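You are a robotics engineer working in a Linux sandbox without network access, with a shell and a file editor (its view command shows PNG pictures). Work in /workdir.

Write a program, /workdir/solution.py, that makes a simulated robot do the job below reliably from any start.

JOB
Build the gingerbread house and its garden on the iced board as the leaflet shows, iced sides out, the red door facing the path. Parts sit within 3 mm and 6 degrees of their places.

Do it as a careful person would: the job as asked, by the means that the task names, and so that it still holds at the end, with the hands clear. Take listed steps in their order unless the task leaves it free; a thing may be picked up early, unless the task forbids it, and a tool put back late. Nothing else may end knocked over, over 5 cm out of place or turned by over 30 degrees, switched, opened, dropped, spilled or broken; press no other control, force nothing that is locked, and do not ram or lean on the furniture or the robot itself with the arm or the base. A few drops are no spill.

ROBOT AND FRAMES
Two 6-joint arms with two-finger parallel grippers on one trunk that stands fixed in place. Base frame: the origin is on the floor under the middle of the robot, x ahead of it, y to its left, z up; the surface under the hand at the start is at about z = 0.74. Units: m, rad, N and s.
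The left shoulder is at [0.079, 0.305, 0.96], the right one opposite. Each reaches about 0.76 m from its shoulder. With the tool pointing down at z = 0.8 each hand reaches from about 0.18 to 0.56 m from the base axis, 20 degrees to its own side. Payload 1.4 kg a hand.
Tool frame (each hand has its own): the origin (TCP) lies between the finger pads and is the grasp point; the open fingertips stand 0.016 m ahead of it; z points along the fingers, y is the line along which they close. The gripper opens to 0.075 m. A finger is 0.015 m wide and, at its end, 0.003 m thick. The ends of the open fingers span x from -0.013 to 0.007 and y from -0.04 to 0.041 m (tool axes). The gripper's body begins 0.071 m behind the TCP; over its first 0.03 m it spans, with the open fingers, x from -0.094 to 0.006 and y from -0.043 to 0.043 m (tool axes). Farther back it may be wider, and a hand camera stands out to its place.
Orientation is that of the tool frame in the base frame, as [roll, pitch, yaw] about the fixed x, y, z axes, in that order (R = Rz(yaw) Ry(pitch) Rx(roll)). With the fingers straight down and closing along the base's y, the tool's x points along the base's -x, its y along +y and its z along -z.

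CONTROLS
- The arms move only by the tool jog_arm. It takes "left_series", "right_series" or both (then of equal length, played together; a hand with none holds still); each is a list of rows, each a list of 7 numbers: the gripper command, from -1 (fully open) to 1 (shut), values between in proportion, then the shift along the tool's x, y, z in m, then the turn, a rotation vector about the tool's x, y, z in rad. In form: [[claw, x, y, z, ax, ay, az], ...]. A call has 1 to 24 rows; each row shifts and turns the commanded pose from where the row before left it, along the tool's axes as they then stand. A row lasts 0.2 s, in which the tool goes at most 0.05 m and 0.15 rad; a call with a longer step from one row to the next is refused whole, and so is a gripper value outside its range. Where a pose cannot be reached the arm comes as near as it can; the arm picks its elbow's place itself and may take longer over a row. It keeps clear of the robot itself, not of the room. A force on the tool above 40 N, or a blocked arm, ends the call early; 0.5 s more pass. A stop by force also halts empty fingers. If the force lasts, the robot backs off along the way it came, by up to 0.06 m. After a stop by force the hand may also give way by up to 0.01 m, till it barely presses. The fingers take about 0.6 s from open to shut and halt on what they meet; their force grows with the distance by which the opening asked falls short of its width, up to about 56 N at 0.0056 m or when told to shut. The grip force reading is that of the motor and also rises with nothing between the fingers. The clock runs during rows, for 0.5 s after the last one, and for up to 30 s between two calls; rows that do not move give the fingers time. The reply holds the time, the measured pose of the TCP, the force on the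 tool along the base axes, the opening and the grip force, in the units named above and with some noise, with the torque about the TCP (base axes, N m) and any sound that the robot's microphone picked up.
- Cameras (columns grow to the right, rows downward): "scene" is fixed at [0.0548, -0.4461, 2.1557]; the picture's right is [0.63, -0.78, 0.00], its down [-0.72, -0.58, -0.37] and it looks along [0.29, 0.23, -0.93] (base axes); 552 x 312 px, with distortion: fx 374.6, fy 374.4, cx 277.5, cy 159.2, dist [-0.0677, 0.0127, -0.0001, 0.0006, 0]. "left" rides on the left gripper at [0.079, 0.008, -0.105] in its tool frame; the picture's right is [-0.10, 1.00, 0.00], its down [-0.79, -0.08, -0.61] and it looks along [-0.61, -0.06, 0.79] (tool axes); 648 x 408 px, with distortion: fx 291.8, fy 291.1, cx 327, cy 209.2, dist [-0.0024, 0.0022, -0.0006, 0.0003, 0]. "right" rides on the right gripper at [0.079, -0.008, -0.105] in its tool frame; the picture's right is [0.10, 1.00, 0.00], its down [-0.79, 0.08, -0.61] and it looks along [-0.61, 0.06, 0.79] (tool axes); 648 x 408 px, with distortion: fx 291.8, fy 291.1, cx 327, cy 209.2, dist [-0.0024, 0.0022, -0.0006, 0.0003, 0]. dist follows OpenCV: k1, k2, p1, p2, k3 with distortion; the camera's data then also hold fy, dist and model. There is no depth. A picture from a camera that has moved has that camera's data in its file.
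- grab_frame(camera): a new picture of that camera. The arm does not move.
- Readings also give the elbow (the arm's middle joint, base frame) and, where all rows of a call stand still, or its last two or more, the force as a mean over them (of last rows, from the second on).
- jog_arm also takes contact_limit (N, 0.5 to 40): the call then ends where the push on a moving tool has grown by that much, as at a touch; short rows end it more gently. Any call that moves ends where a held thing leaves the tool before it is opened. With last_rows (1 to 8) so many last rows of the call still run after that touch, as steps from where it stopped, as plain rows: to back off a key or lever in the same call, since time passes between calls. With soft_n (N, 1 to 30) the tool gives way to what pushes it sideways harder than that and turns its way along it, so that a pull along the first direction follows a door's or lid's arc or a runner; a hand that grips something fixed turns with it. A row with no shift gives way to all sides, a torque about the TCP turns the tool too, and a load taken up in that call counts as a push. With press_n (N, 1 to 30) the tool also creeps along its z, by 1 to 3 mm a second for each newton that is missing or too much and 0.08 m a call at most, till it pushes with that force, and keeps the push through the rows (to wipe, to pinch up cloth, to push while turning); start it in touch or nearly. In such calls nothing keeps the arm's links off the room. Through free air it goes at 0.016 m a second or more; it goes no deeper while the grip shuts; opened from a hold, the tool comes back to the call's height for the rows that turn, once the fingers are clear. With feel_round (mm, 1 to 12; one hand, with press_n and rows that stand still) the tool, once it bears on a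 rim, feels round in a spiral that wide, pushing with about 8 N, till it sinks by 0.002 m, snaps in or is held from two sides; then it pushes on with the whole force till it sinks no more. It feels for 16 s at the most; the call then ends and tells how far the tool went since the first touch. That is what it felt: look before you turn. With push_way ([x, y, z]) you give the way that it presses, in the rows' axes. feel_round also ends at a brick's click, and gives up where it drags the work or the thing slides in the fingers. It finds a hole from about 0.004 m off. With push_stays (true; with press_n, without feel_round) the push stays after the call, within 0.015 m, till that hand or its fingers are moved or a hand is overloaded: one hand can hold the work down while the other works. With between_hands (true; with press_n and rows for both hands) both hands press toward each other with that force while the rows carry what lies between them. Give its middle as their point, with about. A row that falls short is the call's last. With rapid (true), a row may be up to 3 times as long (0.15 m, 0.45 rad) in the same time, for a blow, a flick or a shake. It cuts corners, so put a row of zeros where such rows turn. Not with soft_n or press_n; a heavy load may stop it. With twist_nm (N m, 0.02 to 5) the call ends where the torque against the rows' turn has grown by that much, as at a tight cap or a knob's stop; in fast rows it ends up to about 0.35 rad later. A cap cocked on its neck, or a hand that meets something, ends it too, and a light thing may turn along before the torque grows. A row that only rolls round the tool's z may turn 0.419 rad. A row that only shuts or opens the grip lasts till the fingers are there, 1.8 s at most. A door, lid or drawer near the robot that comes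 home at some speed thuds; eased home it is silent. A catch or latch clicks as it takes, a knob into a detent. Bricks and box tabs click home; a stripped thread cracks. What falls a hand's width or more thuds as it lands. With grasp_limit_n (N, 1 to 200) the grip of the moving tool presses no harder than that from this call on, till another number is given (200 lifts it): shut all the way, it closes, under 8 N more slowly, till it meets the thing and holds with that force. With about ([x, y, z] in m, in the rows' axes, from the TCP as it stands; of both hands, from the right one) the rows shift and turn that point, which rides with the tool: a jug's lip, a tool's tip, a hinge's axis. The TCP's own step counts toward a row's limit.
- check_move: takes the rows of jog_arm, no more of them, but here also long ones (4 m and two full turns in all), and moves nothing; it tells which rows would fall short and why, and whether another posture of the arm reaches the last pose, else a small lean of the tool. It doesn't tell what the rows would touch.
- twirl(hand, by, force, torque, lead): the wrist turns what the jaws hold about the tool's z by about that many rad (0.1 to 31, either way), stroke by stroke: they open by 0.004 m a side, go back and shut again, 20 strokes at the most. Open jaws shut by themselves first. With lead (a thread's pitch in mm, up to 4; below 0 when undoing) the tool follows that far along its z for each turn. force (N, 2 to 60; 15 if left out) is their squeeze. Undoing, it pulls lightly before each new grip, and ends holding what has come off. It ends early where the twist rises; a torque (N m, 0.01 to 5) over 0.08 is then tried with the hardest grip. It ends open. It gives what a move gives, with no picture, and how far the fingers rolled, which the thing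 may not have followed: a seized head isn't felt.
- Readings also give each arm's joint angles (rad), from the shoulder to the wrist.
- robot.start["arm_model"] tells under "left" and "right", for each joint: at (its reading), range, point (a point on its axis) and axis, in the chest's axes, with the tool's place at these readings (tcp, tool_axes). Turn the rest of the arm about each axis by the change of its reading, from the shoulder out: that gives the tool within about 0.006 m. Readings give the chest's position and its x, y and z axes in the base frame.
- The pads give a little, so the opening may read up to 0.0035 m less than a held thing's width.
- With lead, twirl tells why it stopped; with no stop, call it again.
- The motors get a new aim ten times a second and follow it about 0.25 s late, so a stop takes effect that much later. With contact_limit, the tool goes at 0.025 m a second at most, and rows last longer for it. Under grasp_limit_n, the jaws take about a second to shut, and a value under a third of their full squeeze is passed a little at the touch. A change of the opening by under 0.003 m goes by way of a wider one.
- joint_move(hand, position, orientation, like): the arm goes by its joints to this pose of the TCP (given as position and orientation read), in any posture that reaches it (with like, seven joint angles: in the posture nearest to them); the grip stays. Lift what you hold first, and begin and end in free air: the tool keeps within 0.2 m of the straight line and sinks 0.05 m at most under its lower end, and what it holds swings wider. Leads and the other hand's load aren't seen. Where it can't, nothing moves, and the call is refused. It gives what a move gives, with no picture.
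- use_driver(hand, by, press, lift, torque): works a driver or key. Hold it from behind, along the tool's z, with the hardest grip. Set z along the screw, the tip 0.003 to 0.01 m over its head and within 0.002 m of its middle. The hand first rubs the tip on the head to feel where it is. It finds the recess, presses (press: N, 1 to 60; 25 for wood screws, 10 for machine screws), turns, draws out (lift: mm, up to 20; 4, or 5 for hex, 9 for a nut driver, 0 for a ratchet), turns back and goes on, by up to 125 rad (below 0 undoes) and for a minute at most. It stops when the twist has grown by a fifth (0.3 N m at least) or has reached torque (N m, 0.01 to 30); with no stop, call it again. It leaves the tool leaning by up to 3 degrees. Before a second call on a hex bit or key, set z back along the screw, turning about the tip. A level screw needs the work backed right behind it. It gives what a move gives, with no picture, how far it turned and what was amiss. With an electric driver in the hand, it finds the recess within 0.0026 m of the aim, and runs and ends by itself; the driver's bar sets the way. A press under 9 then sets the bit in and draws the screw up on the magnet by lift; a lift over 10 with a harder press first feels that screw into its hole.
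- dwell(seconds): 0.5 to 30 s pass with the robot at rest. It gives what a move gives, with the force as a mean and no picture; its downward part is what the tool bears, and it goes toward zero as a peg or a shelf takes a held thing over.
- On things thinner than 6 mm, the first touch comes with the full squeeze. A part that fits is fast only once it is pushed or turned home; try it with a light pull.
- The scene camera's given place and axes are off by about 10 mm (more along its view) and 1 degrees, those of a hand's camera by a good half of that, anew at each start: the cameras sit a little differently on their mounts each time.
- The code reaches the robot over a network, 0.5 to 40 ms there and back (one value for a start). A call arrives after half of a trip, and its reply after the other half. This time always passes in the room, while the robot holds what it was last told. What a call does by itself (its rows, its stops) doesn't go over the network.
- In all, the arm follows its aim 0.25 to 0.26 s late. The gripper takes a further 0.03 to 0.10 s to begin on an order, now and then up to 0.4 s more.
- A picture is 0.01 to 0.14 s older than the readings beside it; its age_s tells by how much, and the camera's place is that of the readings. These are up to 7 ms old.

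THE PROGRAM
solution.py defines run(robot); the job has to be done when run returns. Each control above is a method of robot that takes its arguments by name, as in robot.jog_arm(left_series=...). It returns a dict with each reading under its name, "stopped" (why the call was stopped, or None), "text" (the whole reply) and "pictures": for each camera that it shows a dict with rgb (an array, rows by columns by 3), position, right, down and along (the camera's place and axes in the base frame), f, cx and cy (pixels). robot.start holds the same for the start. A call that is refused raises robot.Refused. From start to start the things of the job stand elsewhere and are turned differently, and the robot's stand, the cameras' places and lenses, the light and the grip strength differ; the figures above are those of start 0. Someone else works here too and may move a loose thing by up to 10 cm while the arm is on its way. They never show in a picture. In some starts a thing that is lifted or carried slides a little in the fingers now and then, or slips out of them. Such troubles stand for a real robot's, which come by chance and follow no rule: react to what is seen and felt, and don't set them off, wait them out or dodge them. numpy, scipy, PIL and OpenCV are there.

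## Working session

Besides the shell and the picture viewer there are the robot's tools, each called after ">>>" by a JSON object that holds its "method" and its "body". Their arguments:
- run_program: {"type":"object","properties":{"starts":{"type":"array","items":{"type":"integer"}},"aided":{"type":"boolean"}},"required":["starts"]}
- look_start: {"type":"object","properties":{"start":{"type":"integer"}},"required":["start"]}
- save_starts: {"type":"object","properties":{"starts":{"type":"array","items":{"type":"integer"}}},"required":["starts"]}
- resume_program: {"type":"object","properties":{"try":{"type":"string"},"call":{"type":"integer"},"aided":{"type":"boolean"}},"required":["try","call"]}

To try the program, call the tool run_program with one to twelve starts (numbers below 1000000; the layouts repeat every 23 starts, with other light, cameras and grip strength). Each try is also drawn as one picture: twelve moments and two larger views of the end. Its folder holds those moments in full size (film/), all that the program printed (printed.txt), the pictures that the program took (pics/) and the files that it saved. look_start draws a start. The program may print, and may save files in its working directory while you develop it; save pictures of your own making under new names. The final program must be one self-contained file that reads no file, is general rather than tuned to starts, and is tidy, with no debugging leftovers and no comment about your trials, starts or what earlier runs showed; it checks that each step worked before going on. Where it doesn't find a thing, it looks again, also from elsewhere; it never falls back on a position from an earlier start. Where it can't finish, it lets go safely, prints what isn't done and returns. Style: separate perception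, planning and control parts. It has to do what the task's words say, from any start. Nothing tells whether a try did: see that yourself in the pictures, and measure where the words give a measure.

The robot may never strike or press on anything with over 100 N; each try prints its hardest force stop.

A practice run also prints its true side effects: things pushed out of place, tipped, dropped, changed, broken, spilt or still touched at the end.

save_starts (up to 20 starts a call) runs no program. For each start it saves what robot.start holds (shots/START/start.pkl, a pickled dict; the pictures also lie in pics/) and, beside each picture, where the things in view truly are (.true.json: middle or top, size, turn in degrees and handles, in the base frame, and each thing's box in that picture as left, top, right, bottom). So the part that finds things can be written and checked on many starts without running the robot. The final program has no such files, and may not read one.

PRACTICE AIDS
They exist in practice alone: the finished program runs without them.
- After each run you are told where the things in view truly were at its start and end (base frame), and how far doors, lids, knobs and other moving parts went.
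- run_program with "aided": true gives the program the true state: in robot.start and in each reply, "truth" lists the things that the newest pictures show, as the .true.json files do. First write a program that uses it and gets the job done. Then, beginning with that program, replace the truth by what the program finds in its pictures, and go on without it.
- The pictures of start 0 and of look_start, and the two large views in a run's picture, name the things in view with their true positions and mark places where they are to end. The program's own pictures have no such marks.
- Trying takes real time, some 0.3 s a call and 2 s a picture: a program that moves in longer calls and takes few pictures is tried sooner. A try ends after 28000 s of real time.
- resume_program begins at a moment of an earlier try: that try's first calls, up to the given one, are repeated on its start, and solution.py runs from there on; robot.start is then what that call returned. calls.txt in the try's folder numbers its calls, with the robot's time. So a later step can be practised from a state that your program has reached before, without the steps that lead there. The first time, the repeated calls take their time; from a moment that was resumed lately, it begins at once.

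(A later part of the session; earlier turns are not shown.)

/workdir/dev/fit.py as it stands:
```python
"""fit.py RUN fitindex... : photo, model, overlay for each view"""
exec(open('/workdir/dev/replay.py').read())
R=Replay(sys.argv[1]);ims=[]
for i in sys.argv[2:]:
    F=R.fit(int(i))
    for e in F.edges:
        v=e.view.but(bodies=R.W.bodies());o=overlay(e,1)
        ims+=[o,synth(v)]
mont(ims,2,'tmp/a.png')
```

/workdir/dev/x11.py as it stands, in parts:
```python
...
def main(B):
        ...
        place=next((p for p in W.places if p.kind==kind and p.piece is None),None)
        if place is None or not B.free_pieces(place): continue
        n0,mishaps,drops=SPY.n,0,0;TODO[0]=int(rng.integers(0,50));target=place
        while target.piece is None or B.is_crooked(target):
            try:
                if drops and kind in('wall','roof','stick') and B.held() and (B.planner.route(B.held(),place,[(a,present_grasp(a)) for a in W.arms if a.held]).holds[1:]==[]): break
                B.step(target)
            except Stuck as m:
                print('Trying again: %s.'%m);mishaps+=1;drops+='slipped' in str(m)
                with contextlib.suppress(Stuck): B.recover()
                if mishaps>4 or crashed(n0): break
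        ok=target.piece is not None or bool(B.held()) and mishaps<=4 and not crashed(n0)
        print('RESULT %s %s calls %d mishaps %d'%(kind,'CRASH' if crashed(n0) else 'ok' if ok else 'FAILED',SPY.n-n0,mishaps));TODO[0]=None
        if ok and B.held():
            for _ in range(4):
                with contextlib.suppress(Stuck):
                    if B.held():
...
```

>>> {"method": "run_program", "body": {"starts": [0,1,2,3,4,5,6,7,8,9,10,11], "aided": true}}

```text
start 0: the program ran to its end; ended at 593 s after 215 calls; force stops 0; side effects: gb back is still touched; picture: runs/057_start0/film.png
truly, at the start (base frame, m): gingerbread door gable middle [0.61, 0.251, 0.806], turned -103.0 degrees; gingerbread window gable middle [0.579, 0.113, 0.806], turned -103.0 degrees; gingerbread side wall middle [0.504, 0.275, 0.775], turned -103.0 degrees; gingerbread side wall middle [0.473, 0.136, 0.775], turned -103.0 degrees; gingerbread roof panel middle [0.557, 0.263, 0.79], turned -103.0 degrees; gingerbread roof panel middle [0.526, 0.124, 0.79], turned -103.0 degrees; peppermint stick middle [0.432, -0.462, 0.771], turned -14.0 degrees; tall gingerbread tree middle [0.403, -0.374, 0.791], turned -104.0 degrees; small gingerbread tree middle [0.385, -0.446, 0.781], turned -104.0 degrees; gingerbread fence middle [0.351, -0.359, 0.769], turned -104.0 degrees; gingerbread fence middle [0.332, -0.434, 0.769], turned -104.0 degrees; candy cane middle [0.316, -0.497, 0.784], turned -104.0 degrees; candy cane middle [0.366, -0.52, 0.784], turned -104.0 degrees; garden piece rack middle [0.382, -0.449, 0.755], turned -104.0 degrees; iced house board middle [0.505, -0.15, 0.753], turned -90.0 degrees; wall panel rack middle [0.541, 0.194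, 0.749], turned -103.0 degrees
truly, at the end (base frame, m): gingerbread door gable middle [0.558, 0.275, 0.806], turned -98.0 degrees; gingerbread window gable middle [0.331, -0.098, 0.889], turned 159.0 degrees; gingerbread side wall middle [0.448, 0.293, 0.775], turned -98.0 degrees; gingerbread side wall middle [0.431, 0.151, 0.775], turned -98.0 degrees; gingerbread roof panel middle [0.504, 0.283, 0.79], turned -98.0 degrees; gingerbread roof panel middle [0.485, 0.144, 0.79], turned -98.0 degrees; peppermint stick middle [0.54, 0.054, 0.746], turned -90.0 degrees; tall gingerbread tree middle [0.402, -0.373, 0.791], turned -104.0 degrees; small gingerbread tree middle [0.384, -0.445, 0.781], turned -104.0 degrees; gingerbread fence middle [0.35, -0.358, 0.769], turned -104.0 degrees; gingerbread fence middle [0.331, -0.434, 0.769], turned -104.0 degrees; candy cane middle [0.314, -0.497, 0.784], turned -104.0 degrees; candy cane middle [0.364, -0.52, 0.784], turned -104.0 degrees; iced house board middle [0.505, -0.15, 0.753], turned -90.0 degrees; wall panel rack middle [0.494, 0.214, 0.749], turned -98.0 degrees; garden piece rack middle [0.38, -0.448, 0.755], turned -104.0 degrees

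start 1: the program ran to its end; ended at 639 s after 302 calls; force stops 0; side effects: none; picture: runs/057_start1/film.png
truly, at the start (base frame, m): gingerbread door gable middle [0.607, 0.392, 0.806], turned -76.0 degrees; gingerbread window gable middle [0.642, 0.254, 0.806], turned -76.0 degrees; gingerbread side wall middle [0.502, 0.365, 0.775], turned -76.0 degrees; gingerbread side wall middle [0.537, 0.228, 0.775], turned -76.0 degrees; gingerbread roof panel middle [0.554, 0.379, 0.79], turned -76.0 degrees; gingerbread roof panel middle [0.59, 0.241, 0.79], turned -76.0 degrees; peppermint stick middle [0.582, -0.381, 0.771], turned 4.0 degrees; tall gingerbread tree middle [0.527, -0.306, 0.791], turned -86.0 degrees; small gingerbread tree middle [0.532, -0.38, 0.781], turned -86.0 degrees; gingerbread fence middle [0.473, -0.308, 0.769], turned -86.0 degrees; gingerbread fence middle [0.478, -0.385, 0.769], turned -86.0 degrees; candy cane middle [0.482, -0.45, 0.784], turned -86.0 degrees; candy cane middle [0.537, -0.457, 0.784], turned -86.0 degrees; garden piece rack middle [0.53, -0.384, 0.755], turned -86.0 degrees; wall panel rack middle [0.572, 0.31, 0.749], turned -76.0 degrees
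truly, at the end (base frame, m): gingerbread window gable middle [0.642, 0.254, 0.806], turned -76.0 degrees; gingerbread side wall middle [0.54, -0.006, 0.795], turned -180.0 degrees; gingerbread side wall middle [0.382, 0.274, 0.743], turned -144.0 degrees; gingerbread roof panel middle [0.282, -0.565, 0.743], turned -140.0 degrees; peppermint stick middle [0.584, -0.381, 0.771], turned 3.0 degrees; tall gingerbread tree middle [0.46, 0.038, 0.799], turned -90.0 degrees; small gingerbread tree middle [0.534, -0.38, 0.781], turned -87.0 degrees; gingerbread fence middle [0.413, 0.008, 0.777], turned -90.0 degrees; gingerbread fence middle [0.48, -0.385, 0.769], turned -87.0 degrees; candy cane middle [0.439, 0.022, 0.77], turned 27.0 degrees; candy cane middle [0.538, -0.457, 0.784], turned -87.0 degrees; iced house board middle [0.505, -0.05, 0.753], turned -90.0 degrees; wall panel rack middle [0.572, 0.31, 0.749], turned -76.0 degrees; gingerbread leaflet middle [0.782, -0.228, 0.873], turned -89.0 degrees

start 2: the program ran to its end; ended at 574 s after 267 calls; force stops 0; side effects: none; picture: runs/057_start2/film.png
truly, at the start (base frame, m): gingerbread door gable middle [0.514, 0.335, 0.806], turned -79.0 degrees; gingerbread window gable middle [0.542, 0.195, 0.806], turned -79.0 degrees; gingerbread side wall middle [0.408, 0.313, 0.775], turned -79.0 degrees; gingerbread side wall middle [0.436, 0.174, 0.775], turned -79.0 degrees; gingerbread roof panel middle [0.461, 0.324, 0.79], turned -79.0 degrees; gingerbread roof panel middle [0.489, 0.185, 0.79], turned -79.0 degrees; peppermint stick middle [0.53, -0.442, 0.771], turned -8.0 degrees; tall gingerbread tree middle [0.49, -0.358, 0.791], turned -98.0 degrees; small gingerbread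 tree middle [0.481, -0.432, 0.781], turned -98.0 degrees; gingerbread fence middle [0.437, -0.349, 0.769], turned -98.0 degrees; gingerbread fence middle [0.427, -0.427, 0.769], turned -98.0 degrees; candy cane middle [0.418, -0.491, 0.784], turned -98.0 degrees; candy cane middle [0.47, -0.508, 0.784], turned -98.0 degrees; wall panel rack middle [0.475, 0.254, 0.749], turned -79.0 degrees; garden piece rack middle [0.478, -0.435, 0.755], turned -98.0 degrees
truly, at the end (base frame, m): gingerbread door gable middle [0.514, 0.335, 0.806], turned -78.0 degrees; gingerbread window gable middle [0.543, 0.196, 0.806], turned -79.0 degrees; gingerbread side wall middle [0.341, -0.238, 0.743], turned 107.0 degrees; gingerbread side wall middle [0.538, -0.056, 0.795], turned -180.0 degrees; gingerbread roof panel middle [0.307, 0.148, 0.743], turned -105.0 degrees; gingerbread roof panel middle [0.49, 0.185, 0.79], turned -79.0 degrees; peppermint stick middle [0.53, -0.442, 0.771], turned -8.0 degrees; tall gingerbread tree middle [0.46, -0.012, 0.799], turned -90.0 degrees; small gingerbread tree middle [0.481, -0.432, 0.781], turned -98.0 degrees; gingerbread fence middle [0.413, -0.042, 0.777], turned -90.0 degrees; gingerbread fence middle [0.427, -0.427, 0.769], turned -98.0 degrees; candy cane middle [0.378, -0.51, 0.752], turned -19.0 degrees; candy cane middle [0.47, -0.508, 0.784], turned -98.0 degrees; garden piece rack middle [0.478, -0.435, 0.755], turned -98.0 degrees; wall panel rack middle [0.476, 0.254, 0.749], turned -78.0 degrees; iced house board middle [0.505, -0.1, 0.753], turned -90.0 degrees

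start 3: the program ran to its end; ended at 462 s after 123 calls; force stops 0; side effects: none; picture: runs/057_start3/film.png
truly, at the start (base frame, m): gingerbread door gable middle [0.532, 0.384, 0.806], turned -108.0 degrees; gingerbread window gable middle [0.487, 0.25, 0.806], turned -108.0 degrees; gingerbread side wall middle [0.43, 0.419, 0.775], turned -108.0 degrees; gingerbread side wall middle [0.385, 0.284, 0.775], turned -108.0 degrees; gingerbread roof panel middle [0.481, 0.401, 0.79], turned -108.0 degrees; gingerbread roof panel middle [0.436, 0.267, 0.79], turned -108.0 degrees; peppermint stick middle [0.619, -0.291, 0.771], turned 17.0 degrees; tall gingerbread tree middle [0.548, -0.232, 0.791], turned -73.0 degrees; small gingerbread tree middle [0.57, -0.302, 0.781], turned -73.0 degrees; gingerbread fence middle [0.496, -0.246, 0.769], turned -73.0 degrees; gingerbread fence middle [0.519, -0.32, 0.769], turned -73.0 degrees; candy cane middle [0.538, -0.382, 0.784], turned -73.0 degrees; candy cane middle [0.593, -0.376, 0.784], turned -73.0 degrees; wall panel rack middle [0.459, 0.334, 0.749], turned -108.0 degrees; garden piece rack middle [0.569, -0.307, 0.755], turned -73.0 degrees
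truly, at the end (base frame, m): gingerbread door gable middle [0.532, 0.384, 0.806], turned -108.0 degrees; gingerbread window gable middle [0.487, 0.25, 0.806], turned -108.0 degrees; gingerbread side wall middle [0.43, 0.419, 0.775], turned -108.0 degrees; gingerbread side wall middle [0.385, 0.284, 0.775], turned -108.0 degrees; gingerbread roof panel middle [0.481, 0.401, 0.79], turned -108.0 degrees; gingerbread roof panel middle [0.436, 0.267, 0.79], turned -108.0 degrees; peppermint stick middle [0.619, -0.291, 0.771], turned 17.0 degrees; tall gingerbread tree middle [0.548, -0.232, 0.791], turned -73.0 degrees; small gingerbread tree middle [0.57, -0.302, 0.781], turned -73.0 degrees; gingerbread fence middle [0.496, -0.246, 0.769], turned -73.0 degrees; gingerbread fence middle [0.519, -0.32, 0.769], turned -73.0 degrees; candy cane middle [0.53, 0.021, 0.77], turned 139.0 degrees; candy cane middle [0.593, -0.376, 0.784], turned -73.0 degrees; iced house board middle [0.555, 0.0, 0.753], turned -90.0 degrees; garden piece rack middle [0.569, -0.307, 0.755], turned -73.0 degrees; wall panel rack middle [0.459, 0.334, 0.749], turned -108.0 degrees

start 4: the program ran to its end; ended at 464 s after 149 calls; force stops 0; side effects: none; picture: runs/057_start4/film.png
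truly, at the start (base frame, m): gingerbread door gable middle [0.609, 0.23, 0.806], turned -96.0 degrees; gingerbread window gable middle [0.594, 0.089, 0.806], turned -96.0 degrees; gingerbread side wall middle [0.502, 0.242, 0.775], turned -96.0 degrees; gingerbread side wall middle [0.486, 0.1, 0.775], turned -96.0 degrees; gingerbread roof panel middle [0.556, 0.236, 0.79], turned -96.0 degrees; gingerbread roof panel middle [0.54, 0.094, 0.79], turned -96.0 degrees; peppermint stick middle [0.418, -0.443, 0.771], turned 21.0 degrees; tall gingerbread tree middle [0.343, -0.388, 0.791], turned -69.0 degrees; small gingerbread tree middle [0.37, -0.457, 0.781], turned -69.0 degrees; gingerbread fence middle [0.292, -0.406, 0.769], turned -69.0 degrees; gingerbread fence middle [0.321, -0.479, 0.769], turned -69.0 degrees; candy cane middle [0.344, -0.539, 0.784], turned -69.0 degrees; candy cane middle [0.398, -0.529, 0.784], turned -69.0 degrees; garden piece rack middle [0.37, -0.462, 0.755], turned -69.0 degrees; iced house board middle [0.505, -0.15, 0.753], turned -90.0 degrees; wall panel rack middle [0.548, 0.165, 0.749], turned -96.0 degrees
truly, at the end (base frame, m): gingerbread door gable middle [0.494, -0.149, 0.815], turned -90.0 degrees; gingerbread window gable middle [0.545, 0.112, 0.806], turned -90.0 degrees; gingerbread side wall middle [0.434, 0.252, 0.775], turned -90.0 degrees; gingerbread side wall middle [0.437, 0.112, 0.775], turned -90.0 degrees; gingerbread roof panel middle [0.486, 0.251, 0.79], turned -90.0 degrees; gingerbread roof panel middle [0.491, 0.112, 0.79], turned -90.0 degrees; peppermint stick middle [0.535, -0.125, 0.815], turned 176.0 degrees; tall gingerbread tree middle [0.343, -0.388, 0.791], turned -69.0 degrees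; small gingerbread tree middle [0.37, -0.457, 0.781], turned -69.0 degrees; gingerbread fence middle [0.321, -0.479, 0.769], turned -69.0 degrees; candy cane middle [0.344, -0.539, 0.784], turned -69.0 degrees; candy cane middle [0.398, -0.529, 0.784], turned -69.0 degrees; garden piece rack middle [0.37, -0.462, 0.755], turned -69.0 degrees

start 5: the program ran to its end; ended at 685 s after 348 calls; force stops 0; side effects: gb front broken; picture: runs/057_start5/film.png
truly, at the start (base frame, m): gingerbread door gable middle [0.537, 0.451, 0.806], turned -62.0 degrees; gingerbread window gable middle [0.603, 0.325, 0.806], turned -62.0 degrees; gingerbread side wall middle [0.442, 0.401, 0.775], turned -62.0 degrees; gingerbread side wall middle [0.508, 0.275, 0.775], turned -62.0 degrees; gingerbread roof panel middle [0.489, 0.426, 0.79], turned -62.0 degrees; gingerbread roof panel middle [0.555, 0.3, 0.79], turned -62.0 degrees; peppermint stick middle [0.601, -0.332, 0.771], turned -11.0 degrees; tall gingerbread tree middle [0.568, -0.245, 0.791], turned -101.0 degrees; small gingerbread tree middle [0.553, -0.318, 0.781], turned -101.0 degrees; gingerbread fence middle [0.515, -0.233, 0.769], turned -101.0 degrees; gingerbread fence middle [0.5, -0.309, 0.769], turned -101.0 degrees; candy cane middle [0.487, -0.373, 0.784], turned -101.0 degrees; candy cane middle [0.538, -0.393, 0.784], turned -101.0 degrees; iced house board middle [0.505, 0.0, 0.753], turned -90.0 degrees; wall panel rack middle [0.522, 0.363, 0.749], turned -62.0 degrees; garden piece rack middle [0.55, -0.321, 0.755], turned -101.0 degrees
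truly, at the end (base frame, m): gingerbread door gable middle [-7.749, -0.154, -59.952], turned -83.0 degrees; gingerbread window gable middle [0.586, 0.0, 0.815], turned 90.0 degrees; gingerbread side wall middle [0.541, 0.019, 0.804], turned 177.0 degrees; gingerbread side wall middle [0.506, 0.274, 0.775], turned -62.0 degrees; gingerbread roof panel middle [0.49, 0.426, 0.79], turned -62.0 degrees; gingerbread roof panel middle [0.559, 0.302, 0.79], turned -62.0 degrees; peppermint stick middle [0.257, -0.28, 0.746], turned 160.0 degrees; tall gingerbread tree middle [0.509, -0.247, 0.791], turned -108.0 degrees; small gingerbread tree middle [0.486, -0.314, 0.781], turned -109.0 degrees; gingerbread fence middle [0.458, -0.227, 0.769], turned -108.0 degrees; gingerbread fence middle [0.432, -0.301, 0.769], turned -109.0 degrees; candy cane middle [0.413, -0.362, 0.784], turned -108.0 degrees; candy cane middle [0.451, 0.045, 0.792], turned 90.0 degrees; iced house board middle [0.505, 0.0, 0.753], turned -90.0 degrees; wall panel rack middle [0.523, 0.363, 0.749], turned -62.0 degrees; gingerbread leaflet middle [0.794, -0.134, 0.873], turned -89.0 degrees

start 6: the program ran to its end; ended at 652 s after 318 calls; force stops 0; side effects: none; picture: runs/057_start6/film.png
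truly, at the start (base frame, m): gingerbread door gable middle [0.592, 0.418, 0.806], turned -70.0 degrees; gingerbread window gable middle [0.641, 0.285, 0.806], turned -70.0 degrees; gingerbread side wall middle [0.491, 0.381, 0.775], turned -70.0 degrees; gingerbread side wall middle [0.54, 0.248, 0.775], turned -70.0 degrees; gingerbread roof panel middle [0.542, 0.4, 0.79], turned -70.0 degrees; gingerbread roof panel middle [0.591, 0.267, 0.79], turned -70.0 degrees; peppermint stick middle [0.548, -0.343, 0.771], turned -26.0 degrees; tall gingerbread tree middle [0.537, -0.251, 0.791], turned -116.0 degrees; small gingerbread tree middle [0.504, -0.318, 0.781], turned -116.0 degrees; gingerbread fence middle [0.489, -0.226, 0.769], turned -116.0 degrees; gingerbread fence middle [0.455, -0.296, 0.769], turned -116.0 degrees; candy cane middle [0.427, -0.355, 0.784], turned -116.0 degrees; candy cane middle [0.471, -0.387, 0.784], turned -116.0 degrees; iced house board middle [0.505, 0.0, 0.753], turned -90.0 degrees; garden piece rack middle [0.501, -0.321, 0.755], turned -116.0 degrees; wall panel rack middle [0.566, 0.333, 0.749], turned -70.0 degrees
truly, at the end (base frame, m): gingerbread door gable middle [0.5, 0.0, 0.815], turned -90.0 degrees; gingerbread window gable middle [0.58, 0.287, 0.806], turned -64.0 degrees; gingerbread side wall middle [0.418, 0.366, 0.775], turned -64.0 degrees; gingerbread side wall middle [0.482, 0.24, 0.775], turned -64.0 degrees; gingerbread roof panel middle [0.33, 0.147, 0.757], turned 14.0 degrees; gingerbread roof panel middle [0.531, 0.263, 0.79], turned -63.0 degrees; peppermint stick middle [0.6, -0.218, 0.759], turned -35.0 degrees; tall gingerbread tree middle [0.537, -0.251, 0.791], turned -116.0 degrees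; small gingerbread tree middle [0.46, -0.088, 0.789], turned -90.0 degrees; gingerbread fence middle [0.489, -0.226, 0.769], turned -116.0 degrees; gingerbread fence middle [0.455, -0.296, 0.769], turned -116.0 degrees; candy cane middle [0.427, -0.355, 0.784], turned -116.0 degrees; candy cane middle [0.451, 0.045, 0.792], turned 90.0 degrees; garden piece rack middle [0.501, -0.321, 0.755], turned -116.0 degrees; iced house board middle [0.505, 0.0, 0.753], turned -90.0 degrees; gingerbread leaflet middle [0.799, -0.242, 0.873], turned -88.0 degrees

start 7: the program ran to its end; ended at 729 s after 368 calls; force stops 0; side effects: gb fence is still touched; picture: runs/057_start7/film.png
truly, at the start (base frame, m): gingerbread door gable middle [0.632, 0.411, 0.806], turned -116.0 degrees; gingerbread window gable middle [0.57, 0.283, 0.806], turned -116.0 degrees; gingerbread side wall middle [0.535, 0.458, 0.775], turned -116.0 degrees; gingerbread side wall middle [0.473, 0.331, 0.775], turned -116.0 degrees; gingerbread roof panel middle [0.584, 0.435, 0.79], turned -116.0 degrees; gingerbread roof panel middle [0.522, 0.307, 0.79], turned -116.0 degrees; peppermint stick middle [0.498, -0.231, 0.771], turned 24.0 degrees; tall gingerbread tree middle [0.421, -0.179, 0.791], turned -66.0 degrees; small gingerbread tree middle [0.451, -0.247, 0.781], turned -66.0 degrees; gingerbread fence middle [0.371, -0.199, 0.769], turned -66.0 degrees; gingerbread fence middle [0.402, -0.271, 0.769], turned -66.0 degrees; candy cane middle [0.428, -0.33, 0.784], turned -66.0 degrees; candy cane middle [0.481, -0.318, 0.784], turned -66.0 degrees; garden piece rack middle [0.45, -0.252, 0.755], turned -66.0 degrees; wall panel rack middle [0.553, 0.371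, 0.749], turned -116.0 degrees
truly, at the end (base frame, m): gingerbread door gable middle [0.632, 0.411, 0.806], turned -116.0 degrees; gingerbread window gable middle [0.63, 0.05, 0.815], turned 90.0 degrees; gingerbread side wall middle [0.535, 0.458, 0.775], turned -116.0 degrees; gingerbread side wall middle [0.591, 0.094, 0.795], turned 179.0 degrees; gingerbread roof panel middle [0.584, 0.435, 0.79], turned -116.0 degrees; gingerbread roof panel middle [0.522, 0.307, 0.79], turned -116.0 degrees; peppermint stick middle [0.317, 0.246, 0.746], turned 72.0 degrees; tall gingerbread tree middle [0.421, -0.179, 0.791], turned -66.0 degrees; small gingerbread tree middle [0.451, -0.247, 0.781], turned -66.0 degrees; gingerbread fence middle [0.463, 0.109, 0.794], turned -90.0 degrees; gingerbread fence middle [0.402, -0.271, 0.769], turned -66.0 degrees; candy cane middle [0.501, 0.094, 0.793], turned 90.0 degrees; candy cane middle [0.481, -0.318, 0.784], turned -66.0 degrees; iced house board middle [0.555, 0.05, 0.753], turned -90.0 degrees; wall panel rack middle [0.553, 0.371, 0.749], turned -116.0 degrees; garden piece rack middle [0.45, -0.252, 0.755], turned -66.0 degrees

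start 8: the program ran to its end; ended at 523 s after 218 calls; force stops 0; side effects: none; picture: runs/057_start8/film.png
truly, at the start (base frame, m): gingerbread door gable middle [0.497, 0.427, 0.806], turned -85.0 degrees; gingerbread window gable middle [0.51, 0.286, 0.806], turned -85.0 degrees; gingerbread side wall middle [0.389, 0.417, 0.775], turned -85.0 degrees; gingerbread side wall middle [0.402, 0.276, 0.775], turned -85.0 degrees; gingerbread roof panel middle [0.443, 0.422, 0.79], turned -85.0 degrees; gingerbread roof panel middle [0.456, 0.281, 0.79], turned -85.0 degrees; peppermint stick middle [0.476, -0.328, 0.771], turned 4.0 degrees; tall gingerbread tree middle [0.421, -0.254, 0.791], turned -86.0 degrees; small gingerbread tree middle [0.426, -0.327, 0.781], turned -86.0 degrees; gingerbread fence middle [0.367, -0.255, 0.769], turned -86.0 degrees; gingerbread fence middle [0.372, -0.333, 0.769], turned -86.0 degrees; candy cane middle [0.377, -0.398, 0.784], turned -86.0 degrees; candy cane middle [0.432, -0.404, 0.784], turned -86.0 degrees; wall panel rack middle [0.45, 0.351, 0.749], turned -85.0 degrees; garden piece rack middle [0.424, -0.332, 0.755], turned -86.0 degrees; iced house board middle [0.505, 0.0, 0.753], turned -90.0 degrees
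truly, at the end (base frame, m): gingerbread door gable middle [0.495, 0.0, 0.815], turned -90.0 degrees; gingerbread window gable middle [0.563, 0.331, 0.754], turned -73.0 degrees; gingerbread side wall middle [0.389, 0.417, 0.775], turned -85.0 degrees; gingerbread side wall middle [0.402, 0.276, 0.775], turned -85.0 degrees; gingerbread roof panel middle [0.443, 0.422, 0.79], turned -85.0 degrees; gingerbread roof panel middle [0.456, 0.281, 0.79], turned -85.0 degrees; peppermint stick middle [0.283, -0.042, 0.746], turned 130.0 degrees; tall gingerbread tree middle [0.421, -0.254, 0.791], turned -86.0 degrees; small gingerbread tree middle [0.46, -0.088, 0.789], turned -90.0 degrees; gingerbread fence middle [0.367, -0.256, 0.769], turned -86.0 degrees; gingerbread fence middle [0.373, -0.333, 0.769], turned -86.0 degrees; candy cane middle [0.403, -0.348, 0.762], turned -131.0 degrees; candy cane middle [0.432, -0.404, 0.784], turned -86.0 degrees; wall panel rack middle [0.449, 0.351, 0.749], turned -85.0 degrees; iced house board middle [0.505, 0.0, 0.753], turned -90.0 degrees; garden piece rack middle [0.424, -0.332, 0.755], turned -86.0 degrees

start 9: the program ran to its end; ended at 540 s after 205 calls; force stops 0; side effects: gb back is still touched; picture: runs/057_start9/film.png
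truly, at the start (base frame, m): gingerbread door gable middle [0.639, 0.426, 0.806], turned -80.0 degrees; gingerbread window gable middle [0.663, 0.287, 0.806], turned -80.0 degrees; gingerbread side wall middle [0.532, 0.408, 0.775], turned -80.0 degrees; gingerbread side wall middle [0.557, 0.268, 0.775], turned -80.0 degrees; gingerbread roof panel middle [0.585, 0.417, 0.79], turned -80.0 degrees; gingerbread roof panel middle [0.61, 0.277, 0.79], turned -80.0 degrees; peppermint stick middle [0.534, -0.298, 0.771], turned 14.0 degrees; tall gingerbread tree middle [0.467, -0.234, 0.791], turned -76.0 degrees; small gingerbread tree middle [0.484, -0.306, 0.781], turned -76.0 degrees; gingerbread fence middle [0.414, -0.245, 0.769], turned -76.0 degrees; gingerbread fence middle [0.432, -0.321, 0.769], turned -76.0 degrees; candy cane middle [0.447, -0.384, 0.784], turned -76.0 degrees; candy cane middle [0.502, -0.381, 0.784], turned -76.0 degrees; garden piece rack middle [0.483, -0.31, 0.755], turned -76.0 degrees; wall panel rack middle [0.598, 0.347, 0.749], turned -80.0 degrees
truly, at the end (base frame, m): gingerbread door gable middle [0.494, 0.0, 0.815], turned -90.0 degrees; gingerbread window gable middle [0.428, 0.226, 0.934], turned -42.0 degrees; gingerbread side wall middle [0.442, 0.397, 0.775], turned -71.0 degrees; gingerbread side wall middle [0.492, 0.264, 0.775], turned -71.0 degrees; gingerbread roof panel middle [0.497, 0.414, 0.79], turned -71.0 degrees; gingerbread roof panel middle [0.542, 0.282, 0.79], turned -71.0 degrees; peppermint stick middle [0.566, 0.009, 0.772], turned -44.0 degrees; tall gingerbread tree middle [0.466, -0.234, 0.791], turned -76.0 degrees; small gingerbread tree middle [0.572, -0.192, 0.743], turned -45.0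 degrees; gingerbread fence middle [0.432, -0.321, 0.769], turned -76.0 degrees; candy cane middle [0.447, -0.384, 0.784], turned -76.0 degrees; candy cane middle [0.502, -0.381, 0.784], turned -76.0 degrees; iced house board middle [0.505, 0.0, 0.753], turned -90.0 degrees; wall panel rack middle [0.519, 0.348, 0.749], turned -71.0 degrees; gingerbread leaflet middle [0.764, -0.235, 0.873], turned -88.0 degrees; garden piece rack middle [0.483, -0.31, 0.755], turned -76.0 degrees

start 10: the program ran to its end; ended at 614 s after 289 calls; force stops 0; side effects: gb back is still touched; picture: runs/057_start10/film.png
truly, at the start (base frame, m): gingerbread door gable middle [0.653, 0.336, 0.806], turned -102.0 degrees; gingerbread window gable middle [0.623, 0.197, 0.806], turned -102.0 degrees; gingerbread side wall middle [0.547, 0.359, 0.775], turned -102.0 degrees; gingerbread side wall middle [0.517, 0.22, 0.775], turned -102.0 degrees; gingerbread roof panel middle [0.6, 0.347, 0.79], turned -102.0 degrees; gingerbread roof panel middle [0.57, 0.209, 0.79], turned -102.0 degrees; peppermint stick middle [0.438, -0.349, 0.771], turned -4.0 degrees; tall gingerbread tree middle [0.393, -0.268, 0.791], turned -94.0 degrees; small gingerbread tree middle [0.389, -0.342, 0.781], turned -94.0 degrees; gingerbread fence middle [0.34, -0.262, 0.769], turned -94.0 degrees; gingerbread fence middle [0.335, -0.34, 0.769], turned -94.0 degrees; candy cane middle [0.33, -0.405, 0.784], turned -94.0 degrees; candy cane middle [0.384, -0.419, 0.784], turned -94.0 degrees; garden piece rack middle [0.386, -0.346, 0.755], turned -94.0 degrees; iced house board middle [0.505, -0.05, 0.753], turned -90.0 degrees; wall panel rack middle [0.585, 0.278, 0.749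], turned -102.0 degrees
truly, at the end (base frame, m): gingerbread door gable middle [0.494, -0.05, 0.815], turned -90.0 degrees; gingerbread window gable middle [0.577, -0.051, 0.838], turned 90.0 degrees; gingerbread side wall middle [0.456, 0.375, 0.775], turned -94.0 degrees; gingerbread side wall middle [0.449, 0.233, 0.775], turned -94.0 degrees; gingerbread roof panel middle [0.508, 0.37, 0.79], turned -94.0 degrees; gingerbread roof panel middle [0.505, 0.23, 0.79], turned -94.0 degrees; peppermint stick middle [0.586, -0.058, 0.771], turned 132.0 degrees; small gingerbread tree middle [0.46, -0.139, 0.789], turned -90.0 degrees; gingerbread fence middle [0.334, -0.34, 0.769], turned -94.0 degrees; candy cane middle [0.33, -0.405, 0.784], turned -94.0 degrees; candy cane middle [0.383, -0.418, 0.784], turned -94.0 degrees; iced house board middle [0.505, -0.05, 0.753], turned -90.0 degrees; gingerbread leaflet middle [0.749, -0.21, 0.873], turned -88.0 degrees; wall panel rack middle [0.508, 0.3, 0.749], turned -94.0 degrees; garden piece rack middle [0.386, -0.346, 0.755], turned -94.0 degrees

start 11: the program ran to its end; ended at 647 s after 277 calls; force stops 0; side effects: gb roof broken; gb front is still touched; picture: runs/057_start11/film.png
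truly, at the start (base frame, m): gingerbread door gable middle [0.551, 0.471, 0.806], turned -89.0 degrees; gingerbread window gable middle [0.553, 0.329, 0.806], turned -89.0 degrees; gingerbread side wall middle [0.443, 0.47, 0.775], turned -89.0 degrees; gingerbread side wall middle [0.445, 0.328, 0.775], turned -89.0 degrees; gingerbread roof panel middle [0.497, 0.47, 0.79], turned -89.0 degrees; gingerbread roof panel middle [0.499, 0.328, 0.79], turned -89.0 degrees; peppermint stick middle [0.545, -0.267, 0.771], turned 9.0 degrees; tall gingerbread tree middle [0.483, -0.198, 0.791], turned -81.0 degrees; small gingerbread tree middle [0.495, -0.271, 0.781], turned -81.0 degrees; gingerbread fence middle [0.429, -0.205, 0.769], turned -81.0 degrees; gingerbread fence middle [0.442, -0.282, 0.769], turned -81.0 degrees; candy cane middle [0.453, -0.346, 0.784], turned -81.0 degrees; candy cane middle [0.508, -0.347, 0.784], turned -81.0 degrees; garden piece rack middle [0.494, -0.275, 0.755], turned -81.0 degrees; wall panel rack middle [0.498, 0.399, 0.749], turned -89.0 degrees
truly, at the end (base frame, m): gingerbread door gable middle [0.503, 0.046, 0.87], turned -91.0 degrees; gingerbread window gable middle [0.553, 0.329, 0.806], turned -89.0 degrees; gingerbread side wall middle [0.54, 0.125, 0.775], turned 179.0 degrees; gingerbread side wall middle [0.445, 0.328, 0.775], turned -89.0 degrees; gingerbread roof panel middle [0.497, 0.47, 0.79], turned -89.0 degrees; gingerbread roof panel middle [-7.75, 2.938, -60.022], turned -180.0 degrees; peppermint stick middle [0.545, -0.267, 0.771], turned 9.0 degrees; tall gingerbread tree middle [0.5, -0.133, 0.756], turned 14.0 degrees; small gingerbread tree middle [0.46, -0.038, 0.789], turned -90.0 degrees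; candy cane middle [0.453, -0.346, 0.784], turned -81.0 degrees; candy cane middle [0.356, 0.042, 0.744], turned 164.0 degrees; iced house board middle [0.505, 0.05, 0.753], turned -90.0 degrees; garden piece rack middle [0.494, -0.275, 0.755], turned -81.0 degrees; gingerbread leaflet middle [0.792, -0.121, 0.873], turned -91.0 degrees; wall panel rack middle [0.498, 0.399, 0.749], turned -89.0 degrees
```

```bash
cd /workdir; for n in 0 1 2 3 4 5 6 7 8 9 10 11; do echo "--- $n"; grep -h "DROP\|FOUND\|RESULT\|Trying\|pinch\|!!\|Error\|end;" runs/057_start$n/notes.txt | grep -v "has slipped" | sed 's/Trying again: /T:/; s/ call//' | cut -c1-110 | uniq -c | sed 's/^ *1 //; s/^ *//' | tr '\n' '|' ; echo; done
```

```text
--- 0
2 T:the left hand does not see the panel rack.|3 T:the left hand does not see the door gable.|RESULT door gable FAILEDs 99 mishaps 5|!! 127 heard: thud|DROP 128 stick from [ 0.54 -0.15  0.93]|FOUND 133 stick at [0.53 0.06 0.74] ny 0.74 on panel rack stray|T:no way to bring the ridge to its place.|FOUND 138 stick at [0.54 0.05 0.74] ny -0.50 on panel rack stray|T:the right hand does not get round the stick.|FOUND 162 stick at [0.54 0.05 0.74] ny -0.61 on panel rack stray|T:no way to bring the ridge to its place.|FOUND 166 stick at [0.54 0.05 0.74] ny -0.59 on panel rack stray|T:no way to bring the ridge to its place.|RESULT stick FAILEDs 62 mishaps 5|DROP 192 window gable from [ 0.47 -0.02  0.88]|FOUND 198 window gable at [0.54 0.05 0.76] ny 0.97 on board stray|208 pinch right 12.7 -> 13.5 mm 8.9 N|== 215 t=593 real=1251 end; pictures 47|
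--- 1
!! 32 heard: thud|DROP 33 wall from [ 0.54 -0.01  0.9 ]|FOUND 38 wall at [ 0.54 -0.01  0.79] ny 0.00 on board seated|RESULT wall oks 25 mishaps 1|DROP 58 fence from [ 0.44 -0.28  0.82]|FOUND 63 fence at [ 0.44 -0.28  0.77] ny 0.35 on garden rack stray|RESULT fence oks 62 mishaps 1|!! 121 heard: thud|DROP 122 wall from [0.5  0.17 0.86]|FOUND 127 wall at [0.5  0.18 0.77] ny 0.00 on None stray|RESULT wall oks 42 mishaps 1|DROP 165 tall tree from [ 0.49 -0.07  0.88]|FOUND 170 tall tree at [ 0.49 -0.07  0.81] ny 0.01 on board stray|RESULT tall tree oks 63 mishaps 1|DROP 228 roof from [0.49 0.08 0.92]|FOUND 233 roof at [0.53 0.09 0.77] ny -1.00 on board stray|244 pinch left 16.7 -> 16.3 mm 10.2 N|RESULT roof oks 56 mishaps 1|DROP 290 cane from [ 0.45 -0.01  0.84]|== 302 t=639 real=1252 end; pictures 74|
--- 2
!! 29 heard: thud|DROP 30 wall from [ 0.55 -0.06  0.9 ]|FOUND 35 wall at [ 0.54 -0.06  0.79] ny -0.01 on board seated|RESULT wall oks 25 mishaps 1|!! 53 heard: thud|DROP 54 fence from [ 0.41 -0.3   0.86]|FOUND 59 fence at [ 0.41 -0.31  0.76] ny -0.85 on garden rack stray|70 pinch right 60.0 -> 59.3 mm 6.7 N|RESULT fence oks 76 mishaps 1|DROP 128 wall from [0.36 0.32 0.82]|FOUND 133 wall at [0.37 0.31 0.77] ny -0.00 on None stray|RESULT wall oks 54 mishaps 1|!! 169 right hand out of reach, approached as far as the arm can: row 6 (row 6: joint 4 at its end (1 is at |DROP 190 tall tree from [ 0.46 -0.01  0.85]|5 T:the tall tree cannot be made out in the fingers.|RESULT tall tree FAILEDs 36 mishaps 5|DROP 225 roof from [0.35 0.13 0.88]|FOUND 232 roof at [0.31 0.15 0.74] ny 1.00 on None stray|T:no way to bring the left roof to its place.|FOUND 236 roof at [0.31 0.15 0.74] ny 1.00 on None stray|T:no way to bring the left roof to its place.|FOUND 240 roof at [0.31 0.15 0.74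] ny 1.00 on None stray|T:no way to bring the left roof to its place.|FOUND 244 roof at [0.31 0.15 0.74] ny 1.00 on None stray|T:no way to bring the left roof to its place.|RESULT roof FAILEDs 36 mishaps 5|DROP 262 cane from [ 0.39 -0.46  0.87]|FOUND 267 cane at [ 0.38 -0.51  0.74] ny -0.98 on garden rack stray|== 267 t=574 real=1280 end; pictures 74|
--- 3
DROP 29 cane from [ 0.51 -0.    0.84]|FOUND 44 cane at [0.55 0.03 0.77] ny 0.58 on board stray|56 pinch left 7.7 -> 3.9 mm 0.2 N|T:the left hand missed the cane.|FOUND 74 cane at [0.55 0.03 0.77] ny 0.56 on board stray|86 pinch left 7.7 -> 3.9 mm 0.0 N|T:the left hand missed the cane.|T:the cane is nowhere to be seen.|== 123 t=462 real=1263 end; pictures 41|
--- 4
DROP 57 door gable from [0.5  0.3  0.96]|FOUND 65 door gable at [0.47 0.34 0.79] ny 0.49 on None stray|RESULT door gable oks 93 mishaps 1|DROP 121 stick from [ 0.54 -0.16  0.93]|FOUND 129 stick at [ 0.56 -0.11  0.77] ny 0.60 on board stray|T:the right hand does not see the stick.|FOUND 148 stick at [ 0.58 -0.12  0.76] ny 0.12 on board stray|== 149 t=464 real=1255 end; pictures 39|
--- 5
!! 33 heard: crash|DROP 34 door gable from [0.48 0.13 0.92]|RESULT door gable CRASHs 23 mishaps 1|!! 74 heard: thud|DROP 75 stick from [ 0.57 -0.25  0.88]|FOUND 80 stick at [ 0.57 -0.25  0.76] ny -0.30 on garden rack stray|RESULT stick oks 87 mishaps 1|DROP 146 window gable from [0.53 0.26 0.94]|FOUND 152 window gable at [0.56 0.26 0.81] ny -0.53 on panel rack stray|T:the left hand does not see the window gable.|FOUND 164 window gable at [0.56 0.26 0.81] ny -0.53 on panel rack stray|176 pinch left 12.7 -> 13.2 mm 7.2 N|RESULT window gable oks 93 mishaps 2|!! 237 heard: thud|DROP 238 cane from [ 0.47 -0.32  0.89]|FOUND 243 cane at [ 0.49 -0.33  0.76] ny 1.00 on garden rack stray|RESULT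 cane oks 105 mishaps 1|DROP 344 wall from [0.54 0.05 0.91]|== 348 t=685 real=1250 end; pictures 89|
--- 6
DROP 48 roof from [0.39 0.03 0.88]|FOUND 54 roof at [0.32 0.03 0.75] ny 1.00 on board stray|!! 62 left hand out of reach, approached as far as the arm can: row 2 (row 2: the arm would meet the robot's|T:the left arm cannot get there.|FOUND 70 roof at [0.32 0.03 0.75] ny 1.00 on board stray|84 pinch right 16.7 -> 16.4 mm 7.9 N|RESULT roof oks 95 mishaps 2|DROP 129 cane from [ 0.46 -0.37  0.86]|FOUND 135 cane at [ 0.4  -0.48  0.74] ny -1.00 on None stray|T:the right hand does not get round the cane.|FOUND 150 cane at [ 0.4  -0.48  0.74] ny -1.00 on None stray|T:the hands cannot meet.|RESULT cane oks 92 mishaps 3|DROP 220 small tree from [ 0.46 -0.08  0.84]|FOUND 225 small tree at [ 0.46 -0.08  0.79] ny -0.04 on board seated|RESULT small tree oks 24 mishaps 1|DROP 272 door gable from [0.5  0.01 0.86]|5 T:the door gable cannot be made out in the fingers.|RESULT door gable FAILEDs 63 mishaps 5|DROP 310 stick from [ 0.56 -0.23  0.88]|FOUND 318 stick at [ 0.59 -0.22  0.76] ny -0.72 on garden rack stray|== 318 t=652 real=1260 end; pictures 80|
--- 7
!! 29 heard: thud|DROP 30 stick from [0.59 0.05 0.93]|FOUND 36 stick at [0.6  0.1  0.77] ny -0.61 on board stray|RESULT stick oks 41 mishaps 1|DROP 73 window gable from [0.56 0.18 0.85]|FOUND 78 window gable at [0.5  0.14 0.77] ny -1.00 on board stray|89 pinch left 50.0 -> 49.4 mm 11.0 N|RESULT window gable oks 108 mishaps 1|DROP 182 cane from [0.51 0.1  0.85]|FOUND 188 cane at [0.52 0.13 0.77] ny 1.00 on board stray|RESULT cane oks 85 mishaps 1|DROP 266 wall from [0.59 0.1  0.91]|FOUND 271 wall at [0.6  0.1  0.79] ny -0.00 on board seated|RESULT wall oks 23 mishaps 1|DROP 291 fence from [0.47 0.11 0.83]|FOUND 296 fence at [0.4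  0.11 0.74] ny -1.00 on None stray|T:the right hand does not see the fence.|FOUND 308 fence at [0.36 0.18 0.74] ny -1.00 on None stray|!! 314 right hand out of reach, approached as far as the arm can: row 7 (row 7: the arm would meet the robot|T:the right arm cannot get there.|FOUND 321 fence at [0.36 0.18 0.74] ny -1.00 on None stray|335 pinch right 60.0 -> 59.8 mm 5.7 N|== 368 t=729 real=1251 end; pictures 98|
--- 8
!! 30 heard: thud|DROP 31 cane from [ 0.36 -0.34  0.88]|FOUND 38 cane at [ 0.4  -0.35  0.75] ny -0.97 on garden rack stray|T:no way to bring the left cane to its place.|FOUND 42 cane at [ 0.39 -0.35  0.76] ny -1.00 on garden rack stray|T:no way to bring the left cane to its place.|FOUND 46 cane at [ 0.39 -0.35  0.76] ny -1.00 on garden rack stray|T:no way to bring the left cane to its place.|FOUND 50 cane at [ 0.39 -0.35  0.76] ny -1.00 on garden rack stray|T:no way to bring the left cane to its place.|RESULT cane FAILEDs 37 mishaps 5|DROP 66 small tree from [ 0.41 -0.33  0.82]|RESULT small tree oks 32 mishaps 0|DROP 102 door gable from [ 0.49 -0.    0.87]|5 T:the door gable cannot be made out in the fingers.|RESULT door gable FAILEDs 37 mishaps 5|T:the right hand does not get round the stick.|DROP 151 stick from [ 0.48 -0.32  0.8 ]|FOUND 156 stick at [ 0.48 -0.32  0.78] ny 0.40 on garden rack stray|T:the right hand does not get round the stick.|FOUND 173 stick at [ 0.48 -0.32  0.78] ny 0.50 on garden rack stray|RESULT stick oks 66 mishaps 3|DROP 213 window gable from [0.49 0.32 0.9 ]|FOUND 218 window gable at [0.56 0.33 0.76] ny -0.98 on panel rack stray|== 218 t=523 real=1288 end; pictures 62|
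--- 9
DROP 27 small tree from [ 0.47 -0.23  0.9 ]|FOUND 32 small tree at [ 0.56 -0.19  0.75] ny -1.00 on garden rack stray|T:no way to bring the right tree to its place.|FOUND 36 small tree at [ 0.57 -0.19  0.74] ny -1.00 on None stray|T:no way to bring the right tree to its place.|FOUND 40 small tree at [ 0.57 -0.19  0.74] ny -1.00 on None stray|T:no way to bring the right tree to its place.|FOUND 44 small tree at [ 0.57 -0.19  0.74] ny -1.00 on None stray|T:no way to bring the right tree to its place.|RESULT small tree FAILEDs 34 mishaps 5|!! 96 heard: thud|DROP 97 door gable from [0.48 0.41 0.95]|FOUND 102 door gable at [0.44 0.4  0.8 ] ny 0.70 on panel rack stray|RESULT door gable oks 89 mishaps 1|DROP 154 stick from [0.54 0.   0.93]|FOUND 160 stick at [0.56 0.01 0.77] ny 0.68 on board stray|T:no way to bring the ridge to its place.|FOUND 164 stick at [0.56 0.01 0.77] ny 0.56 on board stray|T:no way to bring the ridge to its place.|FOUND 168 stick at [0.56 0.01 0.77] ny 0.45 on board stray|T:the right hand does not see the stick.|FOUND 180 stick at [0.56 0.01 0.77] ny 0.82 on board stray|T:the right hand does not see the stick.|RESULT stick FAILEDs 54 mishaps 5|== 205 t=540 real=1250 end; pictures 53|
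--- 10
DROP 30 small tree from [ 0.46 -0.13  0.84]|FOUND 35 small tree at [ 0.46 -0.14  0.79] ny -0.01 on board seated|RESULT small tree oks 22 mishaps 1|DROP 89 door gable from [0.56 0.37 0.86]|RESULT door gable oks 118 mishaps 0|DROP 176 stick from [ 0.55 -0.05  0.93]|FOUND 181 stick at [ 0.58 -0.06  0.76] ny 0.45 on board stray|T:no way to bring the ridge to its place.|FOUND 187 stick at [ 0.59 -0.06  0.77] ny -0.69 on board stray|T:the right hand does not get round the stick.|FOUND 204 stick at [ 0.59 -0.06  0.77] ny -0.56 on board stray|T:no way to bring the ridge to its place.|FOUND 210 stick at [ 0.59 -0.06  0.77] ny -0.17 on board stray|T:the right hand does not get round the stick.|RESULT stick FAILEDs 67 mishaps 5|DROP 241 window gable from [0.56 0.23 0.83]|== 289 t=614 real=1250 end; pictures 74|
--- 11
!! 28 heard: thud|DROP 29 wall from [0.54 0.09 0.9 ]|FOUND 34 wall at [0.53 0.09 0.79] ny -0.01 on board seated|RESULT wall oks 46 mishaps 1|DROP 77 tall tree from [ 0.5  -0.09  0.87]|FOUND 82 tall tree at [ 0.49 -0.14  0.76] ny -0.95 on board stray|T:no way to bring the left tree to its place.|FOUND 86 tall tree at [ 0.49 -0.14  0.76] ny -0.95 on board stray|T:no way to bring the left tree to its place.|FOUND 90 tall tree at [ 0.49 -0.14  0.75] ny -0.95 on board stray|T:no way to bring the left tree to its place.|FOUND 94 tall tree at [ 0.49 -0.14  0.76] ny -0.95 on board stray|T:no way to bring the left tree to its place.|RESULT tall tree FAILEDs 38 mishaps 5|DROP 115 roof from [0.54 0.12 0.88]|FOUND 120 roof at [0.54 0.18 0.76] ny 0.87 on board stray|!! 131 STOPPED stopped in row 2 (left hand): the held thing left the tool; the commanded pose is now the mea|!! 131 heard: crash|134 pinch left 70.4 -> 18.7 mm 0.1 N|T:the left hand missed the roof.|RESULT roof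 CRASHs 42 mishaps 2|!! 156 heard: thud|DROP 157 cane from [ 0.45 -0.17  0.88]|FOUND 164 cane at [ 0.45 -0.17  0.72] ny 0.98 on None stray|T:the right hand does not see the cane.|FOUND 175 cane at [ 0.43 -0.14  0.74] ny -0.34 on garden rack stray|3 T:the cane cannot be made out in the fingers.|RESULT cane FAILEDs 63 mishaps 5|DROP 220 small tree from [ 0.45 -0.05  0.84]|FOUND 225 small tree at [ 0.45 -0.04  0.79] ny -0.01 on board seated|RESULT small tree oks 25 mishaps 1|!! 248 heard: thud|DROP 249 door gable from [ 0.31 -0.06  0.98]|FOUND 255 door gable at [ 0.27 -0.13  0.8 ] ny 0.00 on None stray|== 277 t=647 real=1251 end; pictures 66|
```

```bash
cd /workdir && head -32 runs/057_start0/notes.txt | cut -c1-230; echo; for n in 4 7 9 11 5; do grep -h -B2 "does not see" runs/057_start$n/notes.txt | cut -c1-170| grep -v "^--\|Trying"; done
```

```text
REJ   fit4 R 0l: left finger 177/0.14, left finger 154/0.25 | left camera 7.9/2
 > 0 locate board 
 > 2 locate garden rack 
 > 5 locate board 
 > 7 locate panel rack 
 > 10 shove panel rack [-25. -70.   0.  -0.  -0.   0.]
REJ   fit10 N 15l: panel rack 149/0.21, door gable 363/0.09, window gable 527/0.09, roof 364/0.64, roof 736/0.82, wall 78/0.29, wall 170/0.68 | left camera 2.3/8, left hand 2.8/15
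 > 15 locate panel rack 
 > 41 locate panel rack 
 > 45 shove panel rack [-11. -30.   0.   0.  -0.   0.]
REJ   fit15 N 49l: panel rack 230/0.62, door gable 474/0.07, window gable 98/0.30, roof 613/0.69, roof 209/0.85, wall 136/0.35, wall 52/0.62 | left camera 0.9/3, left hand 0.8/4, panel rack 1.8/2
 > 49 locate panel rack 
REJ   fit17 N 57l: panel rack 152/0.28, door gable 652/0.06, window gable 334/0.11, roof 487/0.62, roof 527/0.90, wall 145/0.23, wall 126/0.59 | left hand 1.2/5, panel rack 1.4/4
Trying again: the left hand does not see the panel rack.
 > 57 shove panel rack [-10. -30.   0.   0.   0.   0.]
REJ   fit18 N 61l: panel rack 222/0.66, door gable 383/0.08, window gable 561/0.12, roof 327/0.67, roof 678/0.71, wall 30/0.13, wall 223/0.44 | panel rack 1.6/2
 > 61 locate panel rack 
REJ   fit20 N 70l: panel rack 146/0.28, door gable 646/0.06, window gable 330/0.13, roof 493/0.62, roof 530/0.91, wall 167/0.26, wall 129/0.57 | left hand 1.1/4, panel rack 1.4/3
Trying again: the left hand does not see the panel rack.
 > take 11.0 l(w7 37,41 z-3+0-10 y+0-10+0 c1.5) r(w7 -19,11 z+7+0+7 y+0+10+0 c0.2) l(w7 -15,73 z+9+0-5 y+0+10+0 c0.5)
REJ   fit21 N 74l: panel rack 152/0.30, door gable 221/0.26, window gable 112/0.25, roof 105/0.67, roof 65/0.68, wall 147/0.53, wall 37/0.54 | left hand 2.9/1, door gable 0.1/24, panel rack 1.7/0
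 > 74 locate panel rack 
REJ   fit23 N 83l: panel rack 182/0.23, door gable 155/0.19, window gable 129/0.47, roof 231/0.45, roof 174/0.74, wall 222/0.43, wall 139/0.61 | left camera 0.7/2, left hand 3.4/5, panel rack 2.6/2
Trying again: the left hand does not see the door gable.
 > take 11.7 l(w7 -56,36 z+0+0-10 y+0+10+0 c2.1) r(w7 43,19 z-10+0+0 y+0-10+0 c0.5) l(w7 -15,73 z+9+0-5 y+0+10+0 c0.5)
REJ   fit24 N 89l: panel rack 253/0.41, door gable 113/0.21, window gable 51/0.04, roof 129/0.36, roof 36/0.72, wall 154/0.31, wall 25/0.84 | left camera 1.8/4, left hand 4.0/11, door gable 0.3/37, panel rack 8.1/6
 > 89 locate panel rack 
REJ   fit26 N 97l: panel rack 223/0.28, door gable 189/0.05, roof 116/0.09, wall 164/0.02 | left camera 1.6/1, left hand 1.7/3, panel rack 4.9/1
Trying again: the left hand does not see the door gable.
 > take 11.5 l(w7 51,40 z+3+0-10 y+0+10+0 c2.0) r(w7 -19,11 z+7+0+7 y+0+10+0 c0.2) l(w7 -15,73 z+9+0-5 y+0+10+0 c0.5)
REJ   fit27 N 101l: panel rack 138/0.10, door gable 236/0.08, window gable 54/0.30, roof 187/0.25, roof 85/0.46, wall 144/0.08, wall 141/0.92 | left camera 1.8/3, left hand 3.4/8, door gable 0.1/20, panel rack 7.7/19
 > 101 locate panel rack 

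 > take 1.2 r(w11 4,-3 z-7-7+2 y+0+3+10 c1.1)
REJ   fit181 N 136r: board 405/0.96, door gable 1274/0.13, stick 76/0.54 | right hand 2.1/5, stick 0.6/217
REJ   fit276 N 301r: fence 330/0.00 | 
REJ   fit277 N 303r: fence 361/0.00 | 
 > take 3.6 r(w11 -15,14 z+5-2-8 y+0+10-3 c3.5)
REJ   fit331 N 175r: board 516/0.96, door gable 808/0.14, stick 221/0.65 | right hand 1.7/4, stick 0.7/50
 > take 5.2 r(w11 0,10 z+5-6-6 y+0+7-7 c5.1)
REJ   fit376 N 187r: board 414/0.97, door gable 712/0.10, stick 264/0.61 | right hand 1.1/4, stick 0.5/14
REJ   fit310 N 168r: cane 55/0.44 | right hand 2.3/3, cane 5.3/91
REJ   fit311 N 170r: cane 55/0.49 | right hand 2.5/3, cane 5.3/65
 > take 6.6 l(w13 27,92 z+2+10+2 y-7+0+7 c1.6) r(w7 -25,54 z+9+0-5 y+0+10+0 c0.5)
REJ   fit109 N 158l: panel rack 59/0.00, window gable 603/0.39, roof 89/0.07 | 
```

```bash
cd /workdir && grep -l "REJ   fit[0-9] R 0[lr]" runs/*/notes.txt | tr '\n' ' '; python3 dev/fit.py 057_start0 4 10 17
```

```text
runs/056_start0/notes.txt runs/057_start0/notes.txt 
```

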